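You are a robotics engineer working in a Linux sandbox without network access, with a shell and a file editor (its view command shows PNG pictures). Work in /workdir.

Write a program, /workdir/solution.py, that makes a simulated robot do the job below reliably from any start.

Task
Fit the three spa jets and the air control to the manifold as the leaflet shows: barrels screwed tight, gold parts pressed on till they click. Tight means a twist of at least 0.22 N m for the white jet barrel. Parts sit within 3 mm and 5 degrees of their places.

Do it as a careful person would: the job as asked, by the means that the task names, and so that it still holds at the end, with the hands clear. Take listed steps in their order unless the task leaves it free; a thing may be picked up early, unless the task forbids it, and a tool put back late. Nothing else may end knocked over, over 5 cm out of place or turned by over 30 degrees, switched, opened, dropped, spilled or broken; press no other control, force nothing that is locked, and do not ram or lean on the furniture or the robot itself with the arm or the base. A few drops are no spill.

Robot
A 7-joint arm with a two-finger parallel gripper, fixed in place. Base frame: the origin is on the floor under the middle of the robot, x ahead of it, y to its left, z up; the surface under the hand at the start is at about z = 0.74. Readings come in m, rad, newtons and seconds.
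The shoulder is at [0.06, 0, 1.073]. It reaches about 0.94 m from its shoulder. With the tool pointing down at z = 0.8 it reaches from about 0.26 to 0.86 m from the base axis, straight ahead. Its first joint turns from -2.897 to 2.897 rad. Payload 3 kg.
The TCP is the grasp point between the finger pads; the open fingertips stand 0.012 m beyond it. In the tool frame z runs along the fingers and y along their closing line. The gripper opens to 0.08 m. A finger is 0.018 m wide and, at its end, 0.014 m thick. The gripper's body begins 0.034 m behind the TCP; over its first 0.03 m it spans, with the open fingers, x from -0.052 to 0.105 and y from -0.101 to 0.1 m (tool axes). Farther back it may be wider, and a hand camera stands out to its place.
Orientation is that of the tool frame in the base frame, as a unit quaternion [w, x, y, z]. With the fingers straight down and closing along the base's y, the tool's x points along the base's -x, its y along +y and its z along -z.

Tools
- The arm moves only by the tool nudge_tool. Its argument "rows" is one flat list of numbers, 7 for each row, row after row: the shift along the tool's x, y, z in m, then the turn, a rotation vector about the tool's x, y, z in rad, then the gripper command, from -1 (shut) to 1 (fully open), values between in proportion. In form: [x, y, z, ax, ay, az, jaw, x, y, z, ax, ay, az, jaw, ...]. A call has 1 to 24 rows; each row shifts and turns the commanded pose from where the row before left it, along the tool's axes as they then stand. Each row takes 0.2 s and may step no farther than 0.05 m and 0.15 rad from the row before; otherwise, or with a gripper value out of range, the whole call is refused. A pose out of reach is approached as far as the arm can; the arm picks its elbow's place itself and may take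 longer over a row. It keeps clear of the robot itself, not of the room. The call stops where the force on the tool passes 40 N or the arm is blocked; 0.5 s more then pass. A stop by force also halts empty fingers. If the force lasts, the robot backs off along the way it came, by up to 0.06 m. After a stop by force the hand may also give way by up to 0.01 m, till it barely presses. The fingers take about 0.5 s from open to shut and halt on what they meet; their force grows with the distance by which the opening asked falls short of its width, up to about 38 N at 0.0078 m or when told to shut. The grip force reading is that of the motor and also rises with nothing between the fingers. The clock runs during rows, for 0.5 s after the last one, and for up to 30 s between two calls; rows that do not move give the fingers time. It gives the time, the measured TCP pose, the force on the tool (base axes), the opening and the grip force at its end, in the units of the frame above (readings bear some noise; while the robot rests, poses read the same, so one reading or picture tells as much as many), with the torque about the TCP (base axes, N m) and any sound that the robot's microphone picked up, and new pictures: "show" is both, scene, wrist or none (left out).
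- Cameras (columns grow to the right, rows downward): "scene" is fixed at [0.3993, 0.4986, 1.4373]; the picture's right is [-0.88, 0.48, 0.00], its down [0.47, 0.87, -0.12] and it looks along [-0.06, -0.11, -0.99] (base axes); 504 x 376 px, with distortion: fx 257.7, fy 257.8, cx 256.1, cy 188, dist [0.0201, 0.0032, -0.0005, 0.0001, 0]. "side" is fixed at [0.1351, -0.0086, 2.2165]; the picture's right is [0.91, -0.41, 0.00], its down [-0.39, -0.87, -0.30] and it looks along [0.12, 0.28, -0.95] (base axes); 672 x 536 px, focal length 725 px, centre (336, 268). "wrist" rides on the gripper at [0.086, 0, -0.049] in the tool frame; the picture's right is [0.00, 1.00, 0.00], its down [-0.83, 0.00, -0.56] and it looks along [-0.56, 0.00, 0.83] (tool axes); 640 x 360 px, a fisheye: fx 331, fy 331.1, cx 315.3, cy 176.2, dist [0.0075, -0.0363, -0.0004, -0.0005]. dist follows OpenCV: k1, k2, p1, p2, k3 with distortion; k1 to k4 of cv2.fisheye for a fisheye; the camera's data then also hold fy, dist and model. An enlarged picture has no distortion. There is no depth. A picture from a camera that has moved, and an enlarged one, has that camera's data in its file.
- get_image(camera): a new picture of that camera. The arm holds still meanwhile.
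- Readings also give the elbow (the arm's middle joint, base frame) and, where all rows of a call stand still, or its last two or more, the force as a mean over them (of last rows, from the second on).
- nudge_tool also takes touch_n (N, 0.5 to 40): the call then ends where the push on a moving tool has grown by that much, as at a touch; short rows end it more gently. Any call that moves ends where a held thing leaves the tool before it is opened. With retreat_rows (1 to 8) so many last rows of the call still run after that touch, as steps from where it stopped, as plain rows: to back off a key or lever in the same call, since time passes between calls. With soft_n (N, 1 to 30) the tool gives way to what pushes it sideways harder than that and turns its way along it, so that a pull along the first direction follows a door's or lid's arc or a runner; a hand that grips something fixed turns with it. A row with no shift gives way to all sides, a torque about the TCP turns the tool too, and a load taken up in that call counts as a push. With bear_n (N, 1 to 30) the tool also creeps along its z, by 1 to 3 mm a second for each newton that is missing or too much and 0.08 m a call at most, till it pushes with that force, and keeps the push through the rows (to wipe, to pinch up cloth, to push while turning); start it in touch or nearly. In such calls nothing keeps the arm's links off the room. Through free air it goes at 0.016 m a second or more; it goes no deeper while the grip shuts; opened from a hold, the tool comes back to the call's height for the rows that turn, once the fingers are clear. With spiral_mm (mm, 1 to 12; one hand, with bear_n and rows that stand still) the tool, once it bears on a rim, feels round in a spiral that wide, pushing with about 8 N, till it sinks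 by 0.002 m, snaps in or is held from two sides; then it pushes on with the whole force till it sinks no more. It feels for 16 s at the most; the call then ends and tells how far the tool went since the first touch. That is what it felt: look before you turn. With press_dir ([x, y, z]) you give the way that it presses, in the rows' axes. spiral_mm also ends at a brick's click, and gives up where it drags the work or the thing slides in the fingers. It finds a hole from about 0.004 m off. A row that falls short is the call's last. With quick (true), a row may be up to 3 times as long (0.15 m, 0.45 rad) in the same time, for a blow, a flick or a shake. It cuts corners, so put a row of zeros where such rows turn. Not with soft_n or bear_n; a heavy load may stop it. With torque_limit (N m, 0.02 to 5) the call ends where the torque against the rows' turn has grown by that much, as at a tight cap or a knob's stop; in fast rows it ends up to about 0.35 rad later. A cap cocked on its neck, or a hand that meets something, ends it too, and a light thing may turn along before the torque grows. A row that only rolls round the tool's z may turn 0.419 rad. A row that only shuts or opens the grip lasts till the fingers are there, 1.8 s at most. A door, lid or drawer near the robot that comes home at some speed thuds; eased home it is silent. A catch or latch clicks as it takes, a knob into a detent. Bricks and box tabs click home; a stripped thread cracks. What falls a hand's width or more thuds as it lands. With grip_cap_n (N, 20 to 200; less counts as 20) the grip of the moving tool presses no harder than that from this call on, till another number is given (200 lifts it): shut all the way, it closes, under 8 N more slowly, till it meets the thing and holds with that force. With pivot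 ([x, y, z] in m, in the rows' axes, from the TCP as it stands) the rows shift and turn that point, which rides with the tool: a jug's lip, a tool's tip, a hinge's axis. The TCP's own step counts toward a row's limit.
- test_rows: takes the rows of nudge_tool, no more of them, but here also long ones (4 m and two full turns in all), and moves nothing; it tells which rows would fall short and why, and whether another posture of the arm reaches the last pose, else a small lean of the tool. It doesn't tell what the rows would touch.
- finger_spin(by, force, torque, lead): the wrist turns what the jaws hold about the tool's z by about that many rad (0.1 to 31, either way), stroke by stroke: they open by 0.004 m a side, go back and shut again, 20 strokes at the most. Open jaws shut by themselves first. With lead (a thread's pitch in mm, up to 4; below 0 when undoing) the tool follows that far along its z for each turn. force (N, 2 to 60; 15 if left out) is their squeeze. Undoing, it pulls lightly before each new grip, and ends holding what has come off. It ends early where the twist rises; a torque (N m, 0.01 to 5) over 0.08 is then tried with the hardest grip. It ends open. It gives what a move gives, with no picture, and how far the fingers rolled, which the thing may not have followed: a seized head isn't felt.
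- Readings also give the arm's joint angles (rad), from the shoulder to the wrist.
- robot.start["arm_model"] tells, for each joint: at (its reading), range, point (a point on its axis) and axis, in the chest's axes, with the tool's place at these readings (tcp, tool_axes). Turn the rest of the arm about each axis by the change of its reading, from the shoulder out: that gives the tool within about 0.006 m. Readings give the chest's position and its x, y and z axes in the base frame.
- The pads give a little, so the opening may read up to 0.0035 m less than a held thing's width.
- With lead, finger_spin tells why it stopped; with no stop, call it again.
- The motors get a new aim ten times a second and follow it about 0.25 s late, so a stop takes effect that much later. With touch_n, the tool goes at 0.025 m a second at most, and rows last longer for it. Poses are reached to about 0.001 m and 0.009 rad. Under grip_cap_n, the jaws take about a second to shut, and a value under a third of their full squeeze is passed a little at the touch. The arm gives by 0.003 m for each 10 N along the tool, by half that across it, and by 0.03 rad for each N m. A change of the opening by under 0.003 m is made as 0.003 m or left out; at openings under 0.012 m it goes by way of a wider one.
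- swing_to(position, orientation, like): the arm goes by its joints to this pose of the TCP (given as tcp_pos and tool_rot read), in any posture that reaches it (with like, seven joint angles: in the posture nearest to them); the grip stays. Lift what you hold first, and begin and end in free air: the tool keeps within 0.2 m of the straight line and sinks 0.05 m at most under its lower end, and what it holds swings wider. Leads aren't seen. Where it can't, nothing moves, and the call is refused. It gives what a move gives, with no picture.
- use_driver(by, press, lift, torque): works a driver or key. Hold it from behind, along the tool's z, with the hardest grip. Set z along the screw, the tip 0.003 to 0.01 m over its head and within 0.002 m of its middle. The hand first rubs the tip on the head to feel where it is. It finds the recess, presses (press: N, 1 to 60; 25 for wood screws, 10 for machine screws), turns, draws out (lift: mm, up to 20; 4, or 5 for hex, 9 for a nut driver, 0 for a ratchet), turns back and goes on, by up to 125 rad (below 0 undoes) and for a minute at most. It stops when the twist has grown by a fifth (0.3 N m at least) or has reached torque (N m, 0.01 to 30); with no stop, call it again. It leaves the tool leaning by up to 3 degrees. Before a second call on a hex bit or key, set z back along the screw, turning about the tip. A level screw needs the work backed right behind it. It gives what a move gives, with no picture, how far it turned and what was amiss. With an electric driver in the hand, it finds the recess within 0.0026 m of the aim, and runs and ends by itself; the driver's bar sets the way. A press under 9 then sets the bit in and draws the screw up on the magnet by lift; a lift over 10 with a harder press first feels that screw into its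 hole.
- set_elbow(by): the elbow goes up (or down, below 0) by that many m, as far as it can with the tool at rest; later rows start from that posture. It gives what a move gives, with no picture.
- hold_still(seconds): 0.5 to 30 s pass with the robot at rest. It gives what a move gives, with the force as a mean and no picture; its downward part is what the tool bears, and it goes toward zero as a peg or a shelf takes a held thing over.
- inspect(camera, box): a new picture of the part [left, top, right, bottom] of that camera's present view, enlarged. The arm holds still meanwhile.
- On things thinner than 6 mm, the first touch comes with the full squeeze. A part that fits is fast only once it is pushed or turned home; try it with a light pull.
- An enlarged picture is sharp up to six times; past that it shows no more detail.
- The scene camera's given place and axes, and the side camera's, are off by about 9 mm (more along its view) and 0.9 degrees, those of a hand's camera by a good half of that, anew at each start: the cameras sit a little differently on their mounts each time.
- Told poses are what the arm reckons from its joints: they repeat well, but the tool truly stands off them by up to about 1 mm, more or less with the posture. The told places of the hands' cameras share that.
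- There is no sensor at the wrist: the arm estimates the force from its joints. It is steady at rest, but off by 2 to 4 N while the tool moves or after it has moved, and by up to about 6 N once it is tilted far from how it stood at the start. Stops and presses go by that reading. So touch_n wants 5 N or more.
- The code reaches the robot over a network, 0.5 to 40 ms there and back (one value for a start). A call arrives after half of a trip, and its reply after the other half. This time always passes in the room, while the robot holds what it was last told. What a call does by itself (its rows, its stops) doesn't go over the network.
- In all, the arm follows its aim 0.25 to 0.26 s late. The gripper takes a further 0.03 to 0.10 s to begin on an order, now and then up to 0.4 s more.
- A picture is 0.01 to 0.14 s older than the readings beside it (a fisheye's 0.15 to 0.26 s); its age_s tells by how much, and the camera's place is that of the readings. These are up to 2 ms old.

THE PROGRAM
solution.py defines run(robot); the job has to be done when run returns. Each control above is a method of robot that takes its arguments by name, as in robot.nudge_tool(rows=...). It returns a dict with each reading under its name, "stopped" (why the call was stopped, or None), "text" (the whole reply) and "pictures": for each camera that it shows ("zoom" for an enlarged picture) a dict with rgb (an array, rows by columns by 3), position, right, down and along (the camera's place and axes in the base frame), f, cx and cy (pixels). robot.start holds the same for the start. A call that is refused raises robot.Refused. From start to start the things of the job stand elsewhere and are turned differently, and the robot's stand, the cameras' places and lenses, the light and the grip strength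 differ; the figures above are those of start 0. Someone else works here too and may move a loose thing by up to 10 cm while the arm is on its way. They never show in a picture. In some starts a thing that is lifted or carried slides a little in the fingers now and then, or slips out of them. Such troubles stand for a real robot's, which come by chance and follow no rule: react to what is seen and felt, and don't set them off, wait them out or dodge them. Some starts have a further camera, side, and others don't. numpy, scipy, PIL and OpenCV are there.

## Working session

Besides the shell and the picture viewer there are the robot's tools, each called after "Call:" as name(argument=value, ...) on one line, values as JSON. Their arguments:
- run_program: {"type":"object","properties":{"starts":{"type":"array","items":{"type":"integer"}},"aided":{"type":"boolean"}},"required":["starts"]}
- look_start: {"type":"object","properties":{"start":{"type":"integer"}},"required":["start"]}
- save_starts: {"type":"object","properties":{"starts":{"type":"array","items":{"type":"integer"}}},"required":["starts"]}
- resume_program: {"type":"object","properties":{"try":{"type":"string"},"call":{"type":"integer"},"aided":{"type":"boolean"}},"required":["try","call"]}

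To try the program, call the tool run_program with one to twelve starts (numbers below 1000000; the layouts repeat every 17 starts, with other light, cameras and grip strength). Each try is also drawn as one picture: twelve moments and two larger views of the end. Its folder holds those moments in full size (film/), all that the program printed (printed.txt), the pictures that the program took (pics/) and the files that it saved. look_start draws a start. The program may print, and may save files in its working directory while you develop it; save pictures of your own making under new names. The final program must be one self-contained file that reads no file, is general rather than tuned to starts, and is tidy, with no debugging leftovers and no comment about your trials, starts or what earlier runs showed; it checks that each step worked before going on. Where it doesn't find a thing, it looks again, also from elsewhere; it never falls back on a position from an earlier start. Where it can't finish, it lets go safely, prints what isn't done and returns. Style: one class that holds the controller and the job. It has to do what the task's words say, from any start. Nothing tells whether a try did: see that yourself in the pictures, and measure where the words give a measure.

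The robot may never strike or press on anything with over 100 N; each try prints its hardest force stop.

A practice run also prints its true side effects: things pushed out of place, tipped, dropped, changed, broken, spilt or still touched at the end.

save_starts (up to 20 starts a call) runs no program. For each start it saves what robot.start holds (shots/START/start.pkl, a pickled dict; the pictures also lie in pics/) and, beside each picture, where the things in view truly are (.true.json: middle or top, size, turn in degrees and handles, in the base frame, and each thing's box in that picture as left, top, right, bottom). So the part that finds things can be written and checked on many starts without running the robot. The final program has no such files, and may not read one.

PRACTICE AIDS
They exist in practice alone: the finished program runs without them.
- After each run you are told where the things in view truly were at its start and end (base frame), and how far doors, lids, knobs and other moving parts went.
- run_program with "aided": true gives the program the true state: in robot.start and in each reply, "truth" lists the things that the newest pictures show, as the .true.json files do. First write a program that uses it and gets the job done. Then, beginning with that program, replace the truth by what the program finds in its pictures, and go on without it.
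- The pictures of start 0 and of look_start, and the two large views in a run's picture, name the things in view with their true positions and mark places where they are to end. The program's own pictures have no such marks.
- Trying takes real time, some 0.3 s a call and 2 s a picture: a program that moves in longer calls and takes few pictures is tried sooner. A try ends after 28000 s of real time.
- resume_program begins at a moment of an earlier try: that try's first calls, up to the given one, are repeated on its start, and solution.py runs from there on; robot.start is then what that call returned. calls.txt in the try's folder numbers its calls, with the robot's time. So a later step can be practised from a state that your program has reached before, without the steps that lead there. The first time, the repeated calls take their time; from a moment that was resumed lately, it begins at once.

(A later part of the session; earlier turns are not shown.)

View /workdir/start0/pics/000_scene.png

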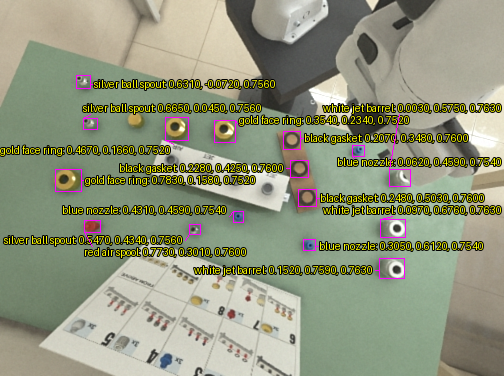

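View /workdir/start0/pics/000_side.png

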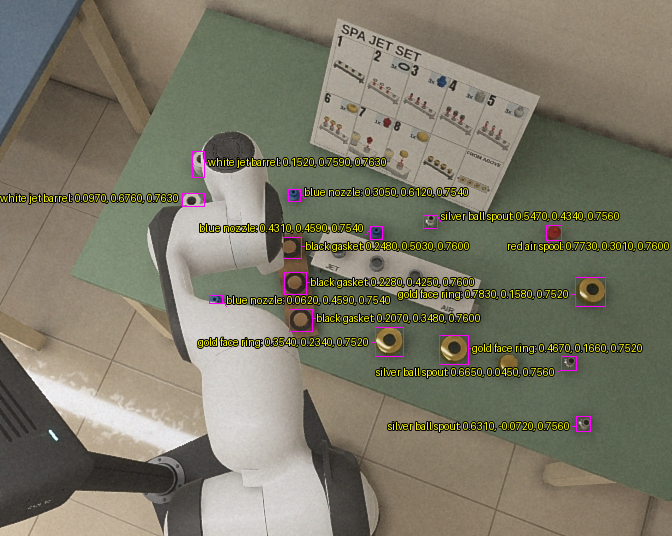

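```bash
cd /workdir; ls pics | head -80; for r in 008 009 010 011; do echo == $r; cut -c1-220 runs/${r}_start0/printed.txt | head -90; done
```

```text
a.png
b.png
c.png
fit_air_10.png
fit_air_11.png
fit_air_27.png
fit_barrel_00.png
fit_barrel_01.png
fit_barrel_20.png
fit_barrel_21.png
fit_cap_14.png
fit_cap_15.png
fit_cap_30.png
fit_cap_31.png
fit_gasket2_22.png
fit_gasket_02.png
fit_gasket_03.png
fit_nozzle_04.png
fit_nozzle_05.png
fit_nozzle_06.png
fit_nozzle_07.png
fit_nozzle_23.png
fit_nozzle_24.png
fit_port_08.png
fit_port_09.png
fit_port_25.png
fit_port_26.png
fit_ring_12.png
fit_ring_13.png
fit_ring_28.png
fit_ring_29.png
fit_spool_18.png
fit_spool_19.png
fit_spool_34.png
fit_spool_35.png
fit_spout_16.png
fit_spout_17.png
fit_spout_32.png
fit_spout_33.png
m.png
m2.png
m_scene.png
m_scene_0.png
m_scene_12.png
m_scene_6.png
m_side.png
m_side_0.png
m_side_12.png
m_side_6.png
m_wrist.png
m_wrist_0.png
m_wrist_12.png
m_wrist_6.png
== 008
   fine [-0.05  0.3  -0.2 ] [-0.0016 -0.0011 -1.    ]
   fine [-0.05  0.3  -0.2 ] [-0.0005 -0.0028 -1.    ]
   fine [-0.05  0.3  -0.2 ] [ 0.0038  0.005  -1.    ]
   fine [ 0.35 -0.5   0.2 ] [-0.0005 -0.0028 -1.    ]
down p [0.2267 0.4241 0.7693] F [-0.6, -1.7, 0.3] T [-0.09, -0.16, -0.23] w 0.0621 gf 0.1 t 11.1
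    > mean force: [-0.43, -1.14, 0.18]
    > joints allow a turn about the tool's z of: [2.793, -4.538]
grip p [0.2262 0.4242 0.7693] F [0.1, -0.9, 1.2] T [-0.13, -0.17, -0.09] w 0.0442 gf 37.9 t 12.5
    > mean force: [0.02, -1.15, 0.67]
    > joints allow a turn about the tool's z of: [2.793, -4.538]
STOP stopped in row 2: the held thing left the tool; the commanded pose is now the measured one
up p [0.2267 0.4239 0.8393] F [0.5, 0.0, 1.3] T [-0.25, 0.12, -0.02] w 0.0 gf 27.2 t 13.4
    > joints allow a turn about the tool's z of: [2.618, -4.363]
    > stopped in row 2: the held thing left the tool; the commanded pose is now the measured one
   fine [-0.95 -0.2  -0.3 ] [-0.0008 -0.0018 -1.    ]
   fine [ 0.35  0.1  -0.6 ] [-0.0008 -0.0018 -1.    ]
   fine [0.65 0.1  0.4 ] [-0.0008 -0.0018 -1.    ]
   fine [-0.75 -0.4   0.7 ] [ 0.0031  0.0074 -1.    ]
hover p [0.3316 0.4355 0.8407] F [-0.2, -0.9, 1.1] T [0.01, 0.06, -0.1] w 0.0 gf 27.5 t 21.2
    > mean force: [-0.28, -0.95, 1.08]
    > joints allow a turn about the tool's z of: [4.189, -2.967]
STOP stopped in row 4: the force on the tool changed by as much as was asked; the commanded pose now lies on the row's line, as far along as the tool got
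touch z=33.1 p [0.3317 0.436  0.8341] F [1.7, -0.5, 1.9] T [0.05, 0.29, -0.06] w 0.0 gf 27.3 t 22.5
    > joints allow a turn about the tool's z of: [4.189, -2.967]
    > stopped in row 4: the force on the tool changed by as much as was asked; the commanded pose now lies on the row's line, as far along as the tool got
open p [0.3316 0.436  0.8341] F [1.2, -1.0, -0.1] T [0.06, 0.18, -0.2] w 0.0541 gf 0.1 t 23.6
    > mean force: [1.43, -0.7, 0.51]
    > joints allow a turn about the tool's z of: [4.189, -2.967]
   fine [ 0.55  0.2  -0.4 ] [ 0.0028  0.0005 -1.    ]
   fine [-0.45  0.8  -0.1 ] [ 0.0028  0.0005 -1.    ]
   fine [-0.05 -0.5  -0.2 ] [-0.0065  0.0047 -1.    ]
   fine [ 0.05 -0.5   0.7 ] [ 0.0028  0.0005 -1.    ]
down p [0.3031 0.6116 0.7685] F [0.8, 0.4, 0.7] T [-0.2, -0.03, 0.06] w 0.0311 gf 0.1 t 34.5
    > mean force: [0.37, 0.5, 0.7]
    > joints allow a turn about the tool's z of: [3.316, -3.491]
grip p [0.3032 0.6116 0.7685] F [0.6, 0.3, 0.8] T [-0.17, -0.01, 0.02] w 0.0 gf 29.1 t 35.4
    > mean force: [0.72, 0.35, 0.82]
    > joints allow a turn about the tool's z of: [3.316, -3.491]
up p [0.3038 0.6118 0.9305] F [-1.1, 0.7, -0.1] T [-0.08, -0.04, -0.14] w 0.0 gf 29.2 t 37.1
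    > mean force: [-1.29, -0.03, 0.46]
    > joints allow a turn about the tool's z of: [3.316, -3.491]
   fine [ 0.55 -0.1   0.8 ] [ 0.0037 -0.0015 -1.    ]
   fine [-0.25  0.3  -0.4 ] [ 0.0037 -0.0015 -1.    ]
   fine [ 0.25  0.   -0.3 ] [-0.0055  0.0023 -1.    ]
hover p [0.3326 0.4359 0.8577] F [0.2, -1.1, 1.7] T [0.17, 0.04, -0.05] w 0.0 gf 29.6 t 42.3
    > mean force: [0.34, -1.09, 1.83]
    > joints allow a turn about the tool's z of: [4.189, -2.967]
touch z=33.1 p [0.3324 0.4359 0.8341] F [2.1, -0.3, -0.1] T [0.08, 0.09, -0.17] w 0.0 gf 29.6 t 44.5
    > joints allow a turn about the tool's z of: [4.189, -2.967]
open p [0.3324 0.4359 0.8341] F [2.0, -0.2, -0.1] T [0.08, 0.09, -0.17] w 0.023 gf 0.0 t 45.4
    > mean force: [1.94, -0.2, -0.08]
    > joints allow a turn about the tool's z of: [4.189, -2.967]
   fine [0.65 0.1  0.4 ] [ 0.0012  0.0016 -1.    ]
   fine [-0.65 -0.6  -0.4 ] [ 0.0012  0.0016 -1.    ]
   fine [0.25 0.4  0.4 ] [-0.0023 -0.0033 -1.    ]
   fine [0.15 0.3  0.5 ] [ 0.0023  0.0032 -1.    ]
down p [0.0965 0.6746 0.7675] F [0.6, 0.1, -0.8] T [-0.19, -0.07, -0.1] w 0.061 gf 0.0 t 57.1
    > mean force: [0.69, 0.03, -0.46]
    > joints allow a turn about the tool's z of: [2.967, -3.84]
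grip p [0.0965 0.6746 0.7676] F [0.7, 0.2, -0.5] T [-0.19, -0.1, -0.05] w 0.0432 gf 38.0 t 58.5
    > mean force: [0.63, -0.02, -0.39]
    > joints allow a turn about the tool's z of: [2.967, -3.84]
up p [0.0957 0.6743 0.93  ] F [0.8, -0.2, 0.1] T [-0.01, 0.07, 0.16] w 0.0432 gf 37.7 t 60.2
    > mean force: [0.29, -0.3, 0.97]
    > joints allow a turn about the tool's z of: [2.793, -3.665]
   fine [-0.05  0.6   0.2 ] [-0.0015 -0.0037 -1.    ]
   fine [-0.05  0.6   0.2 ] [-0.0015 -0.0037 -1.    ]
   fine [ 0.25 -0.7  -0.2 ] [ 0.0034  0.0029 -1.    ]
   fine [-0.55 -0.4   0.1 ] [ 0.0034  0.0029 -1.    ]
hover p [0.3318 0.4355 0.8721] F [0.2, -1.9, 0.2] T [-0.01, 0.15, -0.1] w 0.0432 gf 38.2 t 67.3
    > mean force: [0.32, -1.94, -0.09]
    > joints allow a turn about the tool's z of: [4.014, -2.443]
STOP stopped in row 13: the force on the tool changed by as much as was asked; the commanded pose now lies on the row's line, as far along as the tool got
touch z=38.8 p [0.334  0.4366 0.8398] F [5.6, -0.3, -1.8] T [0.18, 0.14, -0.09] w 0.0432 gf 36.9 t 70.4
    > joints allow a turn about the tool's z of: [4.189, -2.967]
    > stopped in row 13: the force on the tool changed by as much as was asked; the commanded pose now lies on the row's line, as far along as the tool got
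== 009
   err [-0.4 -0.5  0.4] [0. 0. 0.]
   err [0.15 0.2  0.3 ] [-1.1294  1.6508  0.9692]
   err [-0.15  0.   -0.1 ] [-1.1294  1.6508  0.9692]
   err [0.15 0.2  0.4 ] [-2.1722 -3.9095  0.9692]
down p [0.2279 0.4254 0.7674] F [1.6, 0.0, 3.7] T [-0.22, 0.02, 0.0] w 0.0621 gf 0.1 t 7.7
    > mean force: [1.4, -0.37, 3.61]
    > joints allow a turn about the tool's z of: [2.793, -4.363]
grip p [0.228  0.4252 0.7672] F [0.0, -1.6, 3.6] T [-0.15, -0.11, -0.1] w 0.0446 gf 37.7 t 9.1
    > mean force: [0.37, -1.18, 3.56]
    > joints allow a turn about the tool's z of: [2.793, -4.363]
   err [ 0.25 -0.4  -0.3 ] [ 0.6076 -4.4284  2.6185]
   err [ 0.55 -0.3  -0.3 ] [ 0.6076 -4.4284  2.6185]
up p [0.2283 0.4249 0.9297] F [0.4, -0.9, 1.1] T [-0.03, 0.02, 0.0] w 0.0202 gf 38.1 t 12.3
    > mean force: [0.28, -1.19, 1.32]
    > joints allow a turn about the tool's z of: [2.094, -3.491]
   err [ 0.35 -0.2  -0.5 ] [ 1.5298  3.6979 -8.4326]
   err [ 0.15 -0.6  -0.3 ] [1.5294 3.6967 0.4929]
hover p [0.334  0.4363 0.8377] F [-0.5, -2.2, 2.3] T [0.05, 0.03, -0.08] w 0.0202 gf 37.5 t 16.8
    > mean force: [-0.34, -1.86, 1.6]
    > joints allow a turn about the tool's z of: [4.189, -2.967]
STOP stopped in row 5: the force on the tool changed by as much as was asked; the commanded pose now lies on the row's line, as far along as the tool got
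touch z=33.4 p [0.3348 0.4371 0.8344] F [-1.8, -0.8, 3.8] T [-0.25, -0.15, 0.04] w 0.0202 gf 37.8 t 18.2
    > joints allow a turn about the tool's z of: [4.189, -2.967]
    > stopped in row 5: the force on the tool changed by as much as was asked; the commanded pose now lies on the row's line, as far along as the tool got
open p [0.3339 0.4362 0.834 ] F [-1.6, -0.6, 0.8] T [-0.08, 0.01, 0.0] w 0.0543 gf 0.0 t 19.2
    > mean force: [-1.56, -0.4, 0.82]
    > joints allow a turn about the tool's z of: [4.189, -2.967]
   err [-1.2 -0.4 -0.5] [-2.2927 -5.5457 -0.0028]
   err [-0.9 -0.7 -0.5] [-2.2927 -5.5457 -0.0064]
   err [-0.45 -0.1  -0.4 ] [-3.7177  5.1177 -0.9991]
   err [-0.15 -0.3   0.2 ] [ 0.      0.     -0.9991]
   err [-0.45 -0.2  -0.2 ] [0.     0.     1.7911]
down p [0.3043 0.612  0.7688] F [-0.5, -0.1, 1.5] T [-0.04, 0.08, -0.12] w 0.0313 gf 0.1 t 26.6
    > mean force: [-0.12, -0.17, 1.3]
    > joints allow a turn about the tool's z of: [3.316, -3.491]
grip p [0.3043 0.612  0.7689] F [-0.6, -0.3, 1.6] T [0.0, 0.06, -0.12] w 0.0138 gf 37.5 t 27.5
    > mean force: [-0.46, -0.34, 1.61]
    > joints allow a turn about the tool's z of: [3.316, -3.491]
   err [-0.95 -0.2  -0.3 ] [0.     0.     1.7911]
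   err [ 0.35 -0.3   0.5 ] [ 0.      0.     -0.9991]
up p [0.3051 0.6119 0.9305] F [2.1, -0.2, -1.0] T [-0.16, 0.22, -0.16] w 0.0138 gf 38.2 t 30.7
    > mean force: [1.52, -0.79, -0.1]
    > joints allow a turn about the tool's z of: [3.316, -3.491]
   err [-0.15 -0.2   0.  ] [ 0.7641  1.847  -3.2014]
   err [-0.05 -0.3  -0.1 ] [ 0.7641  1.847  -3.2014]
hover p [0.3338 0.4366 0.8579] F [1.9, -0.1, 1.3] T [-0.19, 0.28, -0.09] w 0.0138 gf 37.9 t 33.7
    > mean force: [1.54, -0.24, 0.67]
    > joints allow a turn about the tool's z of: [4.189, -2.967]
STOP stopped in row 8: the force on the tool changed by as much as was asked; the commanded pose now lies on the row's line, as far along as the tool got
touch z=38.0 p [0.334  0.4372 0.839 ] F [1.2, -0.9, 1.9] T [0.0, 0.09, -0.11] w 0.0138 gf 37.6 t 36.2
    > joints allow a turn about the tool's z of: [4.189, -2.967]
    > stopped in row 8: the force on the tool changed by as much as was asked; the commanded pose now lies on the row's line, as far along as the tool got
open p [0.3339 0.437  0.8386] F [-0.4, -1.1, 0.7] T [-0.03, 0.07, -0.09] w 0.0228 gf 0.0 t 37.1
    > mean force: [0.23, -0.97, 1.0]
    > joints allow a turn about the tool's z of: [4.189, -2.967]
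   err [-0.3 -0.2 -0.4] [ 0.7671  1.8457 -0.0007]
   err [-0.4  0.1  0.3] [ 2.6154  1.0797 10.0048]
   err [-0.75 -0.2  -1.  ] [-2.79   -0.4634  1.7911]
   err [ 0.15 -0.9  -0.4 ] [-2.79   -0.4634  1.7911]
   err [ 0.35 -0.7  -0.4 ] [-2.79   -0.4634  1.7911]
down p [0.0981 0.6755 0.7676] F [0.1, -0.8, -1.3] T [0.2, 0.04, -0.03] w 0.0607 gf 0.1 t 45.3
    > mean force: [0.15, -0.53, -1.47]
    > joints allow a turn about the tool's z of: [2.967, -3.665]
grip p [0.0981 0.6755 0.7675] F [0.1, -0.6, -1.3] T [0.19, 0.05, -0.07] w 0.0432 gf 38.2 t 46.7
    > mean force: [0.21, -0.65, -1.26]
    > joints allow a turn about the tool's z of: [2.967, -3.665]
   err [-0.05  0.    0.1 ] [-2.79   -0.4634  1.7911]
   err [-0.25 -0.3  -0.1 ] [ 3.2534 -2.3265  1.7911]
up p [0.0975 0.6759 0.9299] F [0.3, -0.8, -0.3] T [-0.03, 0.04, -0.12] w 0.0435 gf 38.2 t 49.9
    > mean force: [0.05, -1.53, 0.51]
    > joints allow a turn about the tool's z of: [2.793, -3.665]
   err [-0.15 -0.4  -0.1 ] [-0.7648 -1.8487 -3.9691]
   err [-0.35 -0.3  -0.4 ] [-0.7648 -1.8487 -3.9691]
hover p [0.3335 0.4366 0.8716] F [-0.4, -2.8, -0.1] T [0.17, -0.16, -0.18] w 0.0432 gf 37.6 t 53.7
    > mean force: [0.04, -1.61, 0.08]
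    > joints allow a turn about the tool's z of: [4.014, -2.443]
STOP stopped in row 13: the force on the tool changed by as much as was asked; the commanded pose now lies on the row's line, as far along as the tool got
touch z=38.6 p [0.3338 0.4366 0.8396] F [0.5, 0.1, 0.2] T [-0.06, 0.06, -0.06] w 0.0432 gf 37.6 t 56.8
    > joints allow a turn about the tool's z of: [4.189, -2.967]
    > stopped in row 13: the force on the tool changed by as much as was asked; the commanded pose now lies on the row's line, as far along as the tool got
== 010
spin z=35.8 p [0.334  0.4364 0.8368] F [1.3, -1.6, 0.6] T [0.06, -0.05, -0.22] w 0.0662 gf 0.0 t 89.0
    > mean force: [1.14, -1.55, 0.58]
    > fingers rolled: 10.001
    > strokes: 4
[ 1.613  0.386 -0.564  2.328  0.417  0.52   2.082] {'stopped': None, 'time': 89.0, 'tcp_pos': [0.334, 0.4364, 0.8368], 'tool_rot': [0.0, 0.631, 0.775, 0.0], 'force': [1.3, -1.6, 0.6], 'mean force': [1.14, -1.55, 0.58], '
[{'name': 'white jet barrel', 'centre': [0.334, 0.437, 0.832], 'size': [0.045, 0.045, 0.046], 'yaw': 87.0, 'tilt': 0, 'foot_top_z': [0.809, 0.855]}]
spin z=32.9 p [0.3341 0.4364 0.8339] F [0.0, 0.1, 0.7] T [0.0, 0.14, 0.06] w 0.0653 gf 0.0 t 137.6
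    > mean force: [0.2, 0.2, 0.61]
    > fingers rolled: 8.587
    > strokes: 5
    > stopped: the twist at the wrist rose to the torque asked for
[ 1.197  0.332 -0.175  2.346  0.11   0.469  0.934] {'stopped': 'the twist at the wrist rose to the torque asked for', 'time': 137.6, 'tcp_pos': [0.3341, 0.4364, 0.8339], 'tool_rot': [0.004, -0.001, 1.0, 0.0], 'force': [0
[{'name': 'white jet barrel', 'centre': [0.334, 0.437, 0.829], 'size': [0.045, 0.045, 0.046], 'yaw': -74.0, 'tilt': 0, 'foot_top_z': [0.806, 0.852]}]
spin z=33.0 p [0.3345 0.4364 0.834 ] F [-0.5, -0.4, -0.2] T [-0.04, -0.06, -0.17] w 0.0653 gf 0.1 t 149.9
    > mean force: [-0.28, -0.39, -0.03]
    > fingers rolled: 0.0
    > strokes: 2
    > stopped: the twist at the wrist rose to the torque asked for
[ 1.194  0.332 -0.169  2.344  0.106  0.471  0.946] {'stopped': 'the twist at the wrist rose to the torque asked for', 'time': 149.9, 'tcp_pos': [0.3345, 0.4364, 0.834], 'tool_rot': [0.003, 0.004, 1.0, -0.001], 'force': [
[{'name': 'white jet barrel', 'centre': [0.334, 0.437, 0.829], 'size': [0.045, 0.045, 0.046], 'yaw': -75.0, 'tilt': 0, 'foot_top_z': [0.806, 0.852]}]
== 011
   err [-0.3 -0.5 -0.1] [-2.002  1.998  0.   ]
   err [ 0.1  0.3 -0.1] [-2.002  1.998 -0.002]
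   err [-0.25 -0.2   0.6 ] [-5.4024 -2.6097  2.2518]
   err [-0.15 -0.2   0.3 ] [ 3.5406 -2.7317  2.2518]
   err [-0.15  0.1  -0.2 ] [0.     0.     0.4512]
down p [0.6652 0.0451 0.7773] F [0.9, 0.3, 1.6] T [-0.21, 0.2, -0.03] w 0.0313 gf 0.0 t 146.6
    > mean force: [1.29, 0.28, 0.93]
    > joints allow a turn about the tool's z of: [3.491, -3.491]
grip p [0.6652 0.0452 0.7773] F [0.7, 0.1, 1.4] T [-0.2, 0.2, 0.0] w 0.0138 gf 37.8 t 147.5
    > mean force: [0.96, 0.33, 1.5]
    > joints allow a turn about the tool's z of: [3.491, -3.491]
   err [-0.45  0.   -0.2 ] [0.     0.     0.4512]
   err [0.25 0.1  0.3 ] [1.8016 0.8703 0.4512]
up p [0.6656 0.0451 0.9303] F [0.2, -1.9, -0.8] T [-0.03, 0.12, -0.17] w 0.0136 gf 37.5 t 150.7
    > mean force: [0.16, -1.75, -0.15]
    > joints allow a turn about the tool's z of: [3.491, -2.793]
   err [0.05 0.1  0.4 ] [-2.9325  3.3783 -3.9691]
   err [ 0.25 -0.2   0.5 ] [-2.9325  3.3783 -3.9691]
hover p [0.3341 0.4367 0.896 ] F [0.4, 0.1, -0.4] T [0.04, -0.06, -0.09] w 0.0136 gf 38.1 t 155.1
    > mean force: [0.47, -0.03, -0.55]
    > joints allow a turn about the tool's z of: [3.491, -2.443]
STOP stopped in row 5: the force on the tool changed by as much as was asked; the commanded pose now lies on the row's line, as far along as the tool got
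touch z=86.1 p [0.3342 0.4374 0.8871] F [-1.4, -0.2, 0.7] T [0.03, -0.24, -0.11] w 0.0136 gf 38.0 t 156.7
    > joints allow a turn about the tool's z of: [4.014, -2.443]
    > stopped in row 5: the force on the tool changed by as much as was asked; the commanded pose now lies on the row's line, as far along as the tool got
open p [0.3342 0.4374 0.8871] F [-1.1, -0.5, 0.9] T [0.07, -0.22, -0.11] w 0.0235 gf 0.1 t 157.7
    > mean force: [-1.25, -0.34, 0.73]
    > joints allow a turn about the tool's z of: [4.014, -2.443]
   err [-0.3 -0.1 -0.1] [ 0.  0. -0.]
   err [-0.2  0.1 -0.5] [ 0.  0. -0.]
   err [-0.85 -0.5  -0.3 ] [ 6.3032  0.4942 -3.343 ]
   err [ 0.05 -0.4   0.1 ] [-0.7786  1.8415 -3.343 ]
   err [-0.15 -0.6   0.1 ] [-0.7786  1.8415 -3.343 ]
down p [0.4669 0.1656 0.7546] F [0.9, -1.8, -0.4] T [0.07, 0.12, -0.2] w 0.0734 gf 0.1 t 166.7
    > mean force: [0.77, -1.44, -0.31]
    > joints allow a turn about the tool's z of: [3.316, -4.014]
grip p [0.4669 0.1656 0.7546] F [1.2, -1.9, -0.5] T [0.11, 0.15, -0.21] w 0.0559 gf 37.9 t 168.1
    > mean force: [1.02, -1.78, -0.46]
    > joints allow a turn about the tool's z of: [3.316, -4.014]
   err [ 0.25 -0.4  -0.7 ] [-0.7786  1.8415 -3.343 ]
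   err [-0.05 -0.4  -0.3 ] [-0.7786  1.8415 -3.343 ]
up p [0.467  0.1658 0.9297] F [0.4, -0.5, -1.6] T [-0.02, 0.1, -0.15] w 0.0559 gf 37.9 t 171.3
    > mean force: [0.14, -0.94, -0.41]
    > joints allow a turn about the tool's z of: [2.443, -3.316]
   err [-0.45 -0.5  -0.7 ] [-3.6941  1.5283  7.562 ]
   err [-0.95 -0.4  -0.4 ] [-0.7646 -1.8481  4.9535]
hover p [0.3329 0.4365 0.8971] F [0.0, -0.9, 2.5] T [0.03, -0.04, -0.24] w 0.0559 gf 38.2 t 175.9
    > mean force: [0.1, -0.83, 1.9]
    > joints allow a turn about the tool's z of: [3.491, -2.269]
STOP stopped in row 15: the force on the tool changed by as much as was asked; the commanded pose now lies on the row's line, as far along as the tool got
touch z=57.0 p [0.3333 0.4367 0.858 ] F [-1.0, -2.8, 3.2] T [0.12, -0.19, 0.04] w 0.0559 gf 38.3 t 179.4
    > joints allow a turn about the tool's z of: [4.189, -2.967]
    > stopped in row 15: the force on the tool changed by as much as was asked; the commanded pose now lies on the row's line, as far along as the tool got
STOP stopped in row 3: the force on the tool changed by as much as was asked; the commanded pose now lies on the row's line, as far along as the tool got
touch z=57.0 p [0.3335 0.4371 0.858 ] F [0.1, -0.5, 1.7] T [-0.01, -0.03, 0.09] w 0.0559 gf 37.6 t 180.6
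    > joints allow a turn about the tool's z of: [4.189, -2.967]
    > stopped in row 3: the force on the tool changed by as much as was asked; the commanded pose now lies on the row's line, as far along as the tool got
STOP stopped in row 5: the force on the tool changed by as much as was asked; the commanded pose now lies on the row's line, as far along as the tool got
touch z=55.7 p [0.3337 0.4369 0.8567] F [0.4, -0.7, 0.3] T [-0.22, 0.14, 0.13] w 0.0559 gf 37.7 t 182.1
    > joints allow a turn about the tool's z of: [4.189, -2.967]
    > heard: snap
    > stopped in row 5: the force on the tool changed by as much as was asked; the commanded pose now lies on the row's line, as far along as the tool got
STOP stopped in row 5: the force on the tool changed by as much as was asked; the commanded pose now lies on the row's line, as far along as the tool got
touch z=55.7 p [0.3336 0.4369 0.8567] F [0.5, 1.0, 2.0] T [-0.32, 0.2, 0.2] w 0.0559 gf 38.4 t 183.8
    > joints allow a turn about the tool's z of: [4.189, -2.967]
    > stopped in row 5: the force on the tool changed by as much as was asked; the commanded pose now lies on the row's line, as far along as the tool got
{'stopped': "stopped in row 5: the force on the tool changed by as much as was asked; the commanded pose now lies on the row's line, as far along as the tool got", 'time': 183.8, 'tcp_pos': [0.3336, 0.4369, 0.8567], 'too
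open p [0.3336 0.4368 0.8567] F [0.3, 1.2, 1.3] T [-0.16, 0.06, 0.16] w 0.0649 gf 0.0 t 184.8
    > mean force: [0.28, 1.12, 1.36]
    > joints allow a turn about the tool's z of: [4.189, -2.967]
   err [-0.2 -0.3 -0.4] [-1.8481  0.7612 -6.3049]
   err [-0.2  0.  -0.1] [-1.8457  0.7671  0.0007]
   err [-0.75 -1.3  -0.8 ] [-1.0634 -2.6212 -5.1866]
   err [-0.65 -1.3  -0.3 ] [-2.6212  1.0634 -5.1866]
   err [-0.35 -1.   -0.5 ] [-2.6212  1.0634 -5.1866]
down p [0.7731 0.3    0.7675] F [0.2, -2.0, 1.1] T [-0.05, 0.08, -0.16] w 0.0439 gf 0.1 t 193.8
    > mean force: [0.2, -2.3, 0.73]
    > joints allow a turn about the tool's z of: [2.793, -3.316]
grip p [0.7731 0.3002 0.7676] F [-0.6, -1.0, 2.3] T [-0.02, -0.01, -0.1] w 0.0269 gf 38.2 t 194.7
    > mean force: [-0.37, -1.27, 1.97]
    > joints allow a turn about the tool's z of: [2.793, -3.316]
   err [-0.25 -0.6  -0.1 ] [-2.6205  1.0631  1.1188]
   err [ 0.15 -1.1  -0.5 ] [4.7467 4.1779 1.1188]
up p [0.7736 0.2999 0.9295] F [0.3, -2.5, 0.2] T [-0.02, -0.01, -0.17] w 0.0269 gf 37.7 t 197.9
    > mean force: [-0.41, -1.9, 1.16]
    > joints allow a turn about the tool's z of: [2.793, -3.316]
STOP stopped in row 10: the held thing left the tool; the commanded pose is now the measured one
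   err [-0.05  0.2   0.1 ] [-0.3189  4.4597 -1.3549]
hover p [0.5079 0.2633 0.8571] F [1.9, 0.1, 0.7] T [-0.2, 0.2, -0.2] w 0.0 gf 28.5 t 201.9
    > mean force: [1.17, 0.0, 0.34]
```

```bash
cd /workdir; cp dev/sol.py dev/sol_half.py; grep -n "short" -r runs/013_start20/printed.txt runs/013_start20/calls.txt | head; cat runs/013_start20/calls.txt | cut -c1-200 | head -12; cat runs/013_start20/printed.txt | head; grep -rn "short" runs/00[2-7]*/printed.txt | cut -c1-300 | head; cat dev/mont.py
```

```text
1 5.4 s nudge_tool
2 5.4 s inspect
3 8.0 s nudge_tool
4 8.1 s inspect
5 11.7 s nudge_tool
6 11.8 s inspect
7 13.7 s nudge_tool
8 13.8 s inspect
9 15.1 s nudge_tool
10 15.1 s inspect
11 16.5 s nudge_tool
12 16.5 s inspect
manifold 0.9608555 [0.424 0.5   0.808] 2.3736477827122884
manifold 1.0016036 [0.428 0.496 0.808] 2.3736477827122884
runs/005_start0/printed.txt:25:    > out of reach, approached as far as the arm can: row 4 (row 4: joint 7 at its end (1 is at the shoulder); short by 0.025 m and 0.14 rad)
import sys
from PIL import Image, ImageDraw
out=sys.argv[1]; cols=int(sys.argv[2]); sz=int(sys.argv[3]); fs=sys.argv[4:]
ims=[Image.open(f).convert('RGB') for f in fs]
h=max(int(sz*im.height/im.width) for im in ims)
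M=Image.new('RGB',(sz*cols,h*((len(ims)+cols-1)//cols)))
for j,im in enumerate(ims):
    im=im.resize((sz,int(sz*im.height/im.width)),Image.LANCZOS)
    ImageDraw.Draw(im).text((3,3),fs[j].split('/')[-1],fill=(255,255,0))
    M.paste(im,((j%cols)*sz,(j//cols)*h))
M.save(out)
```

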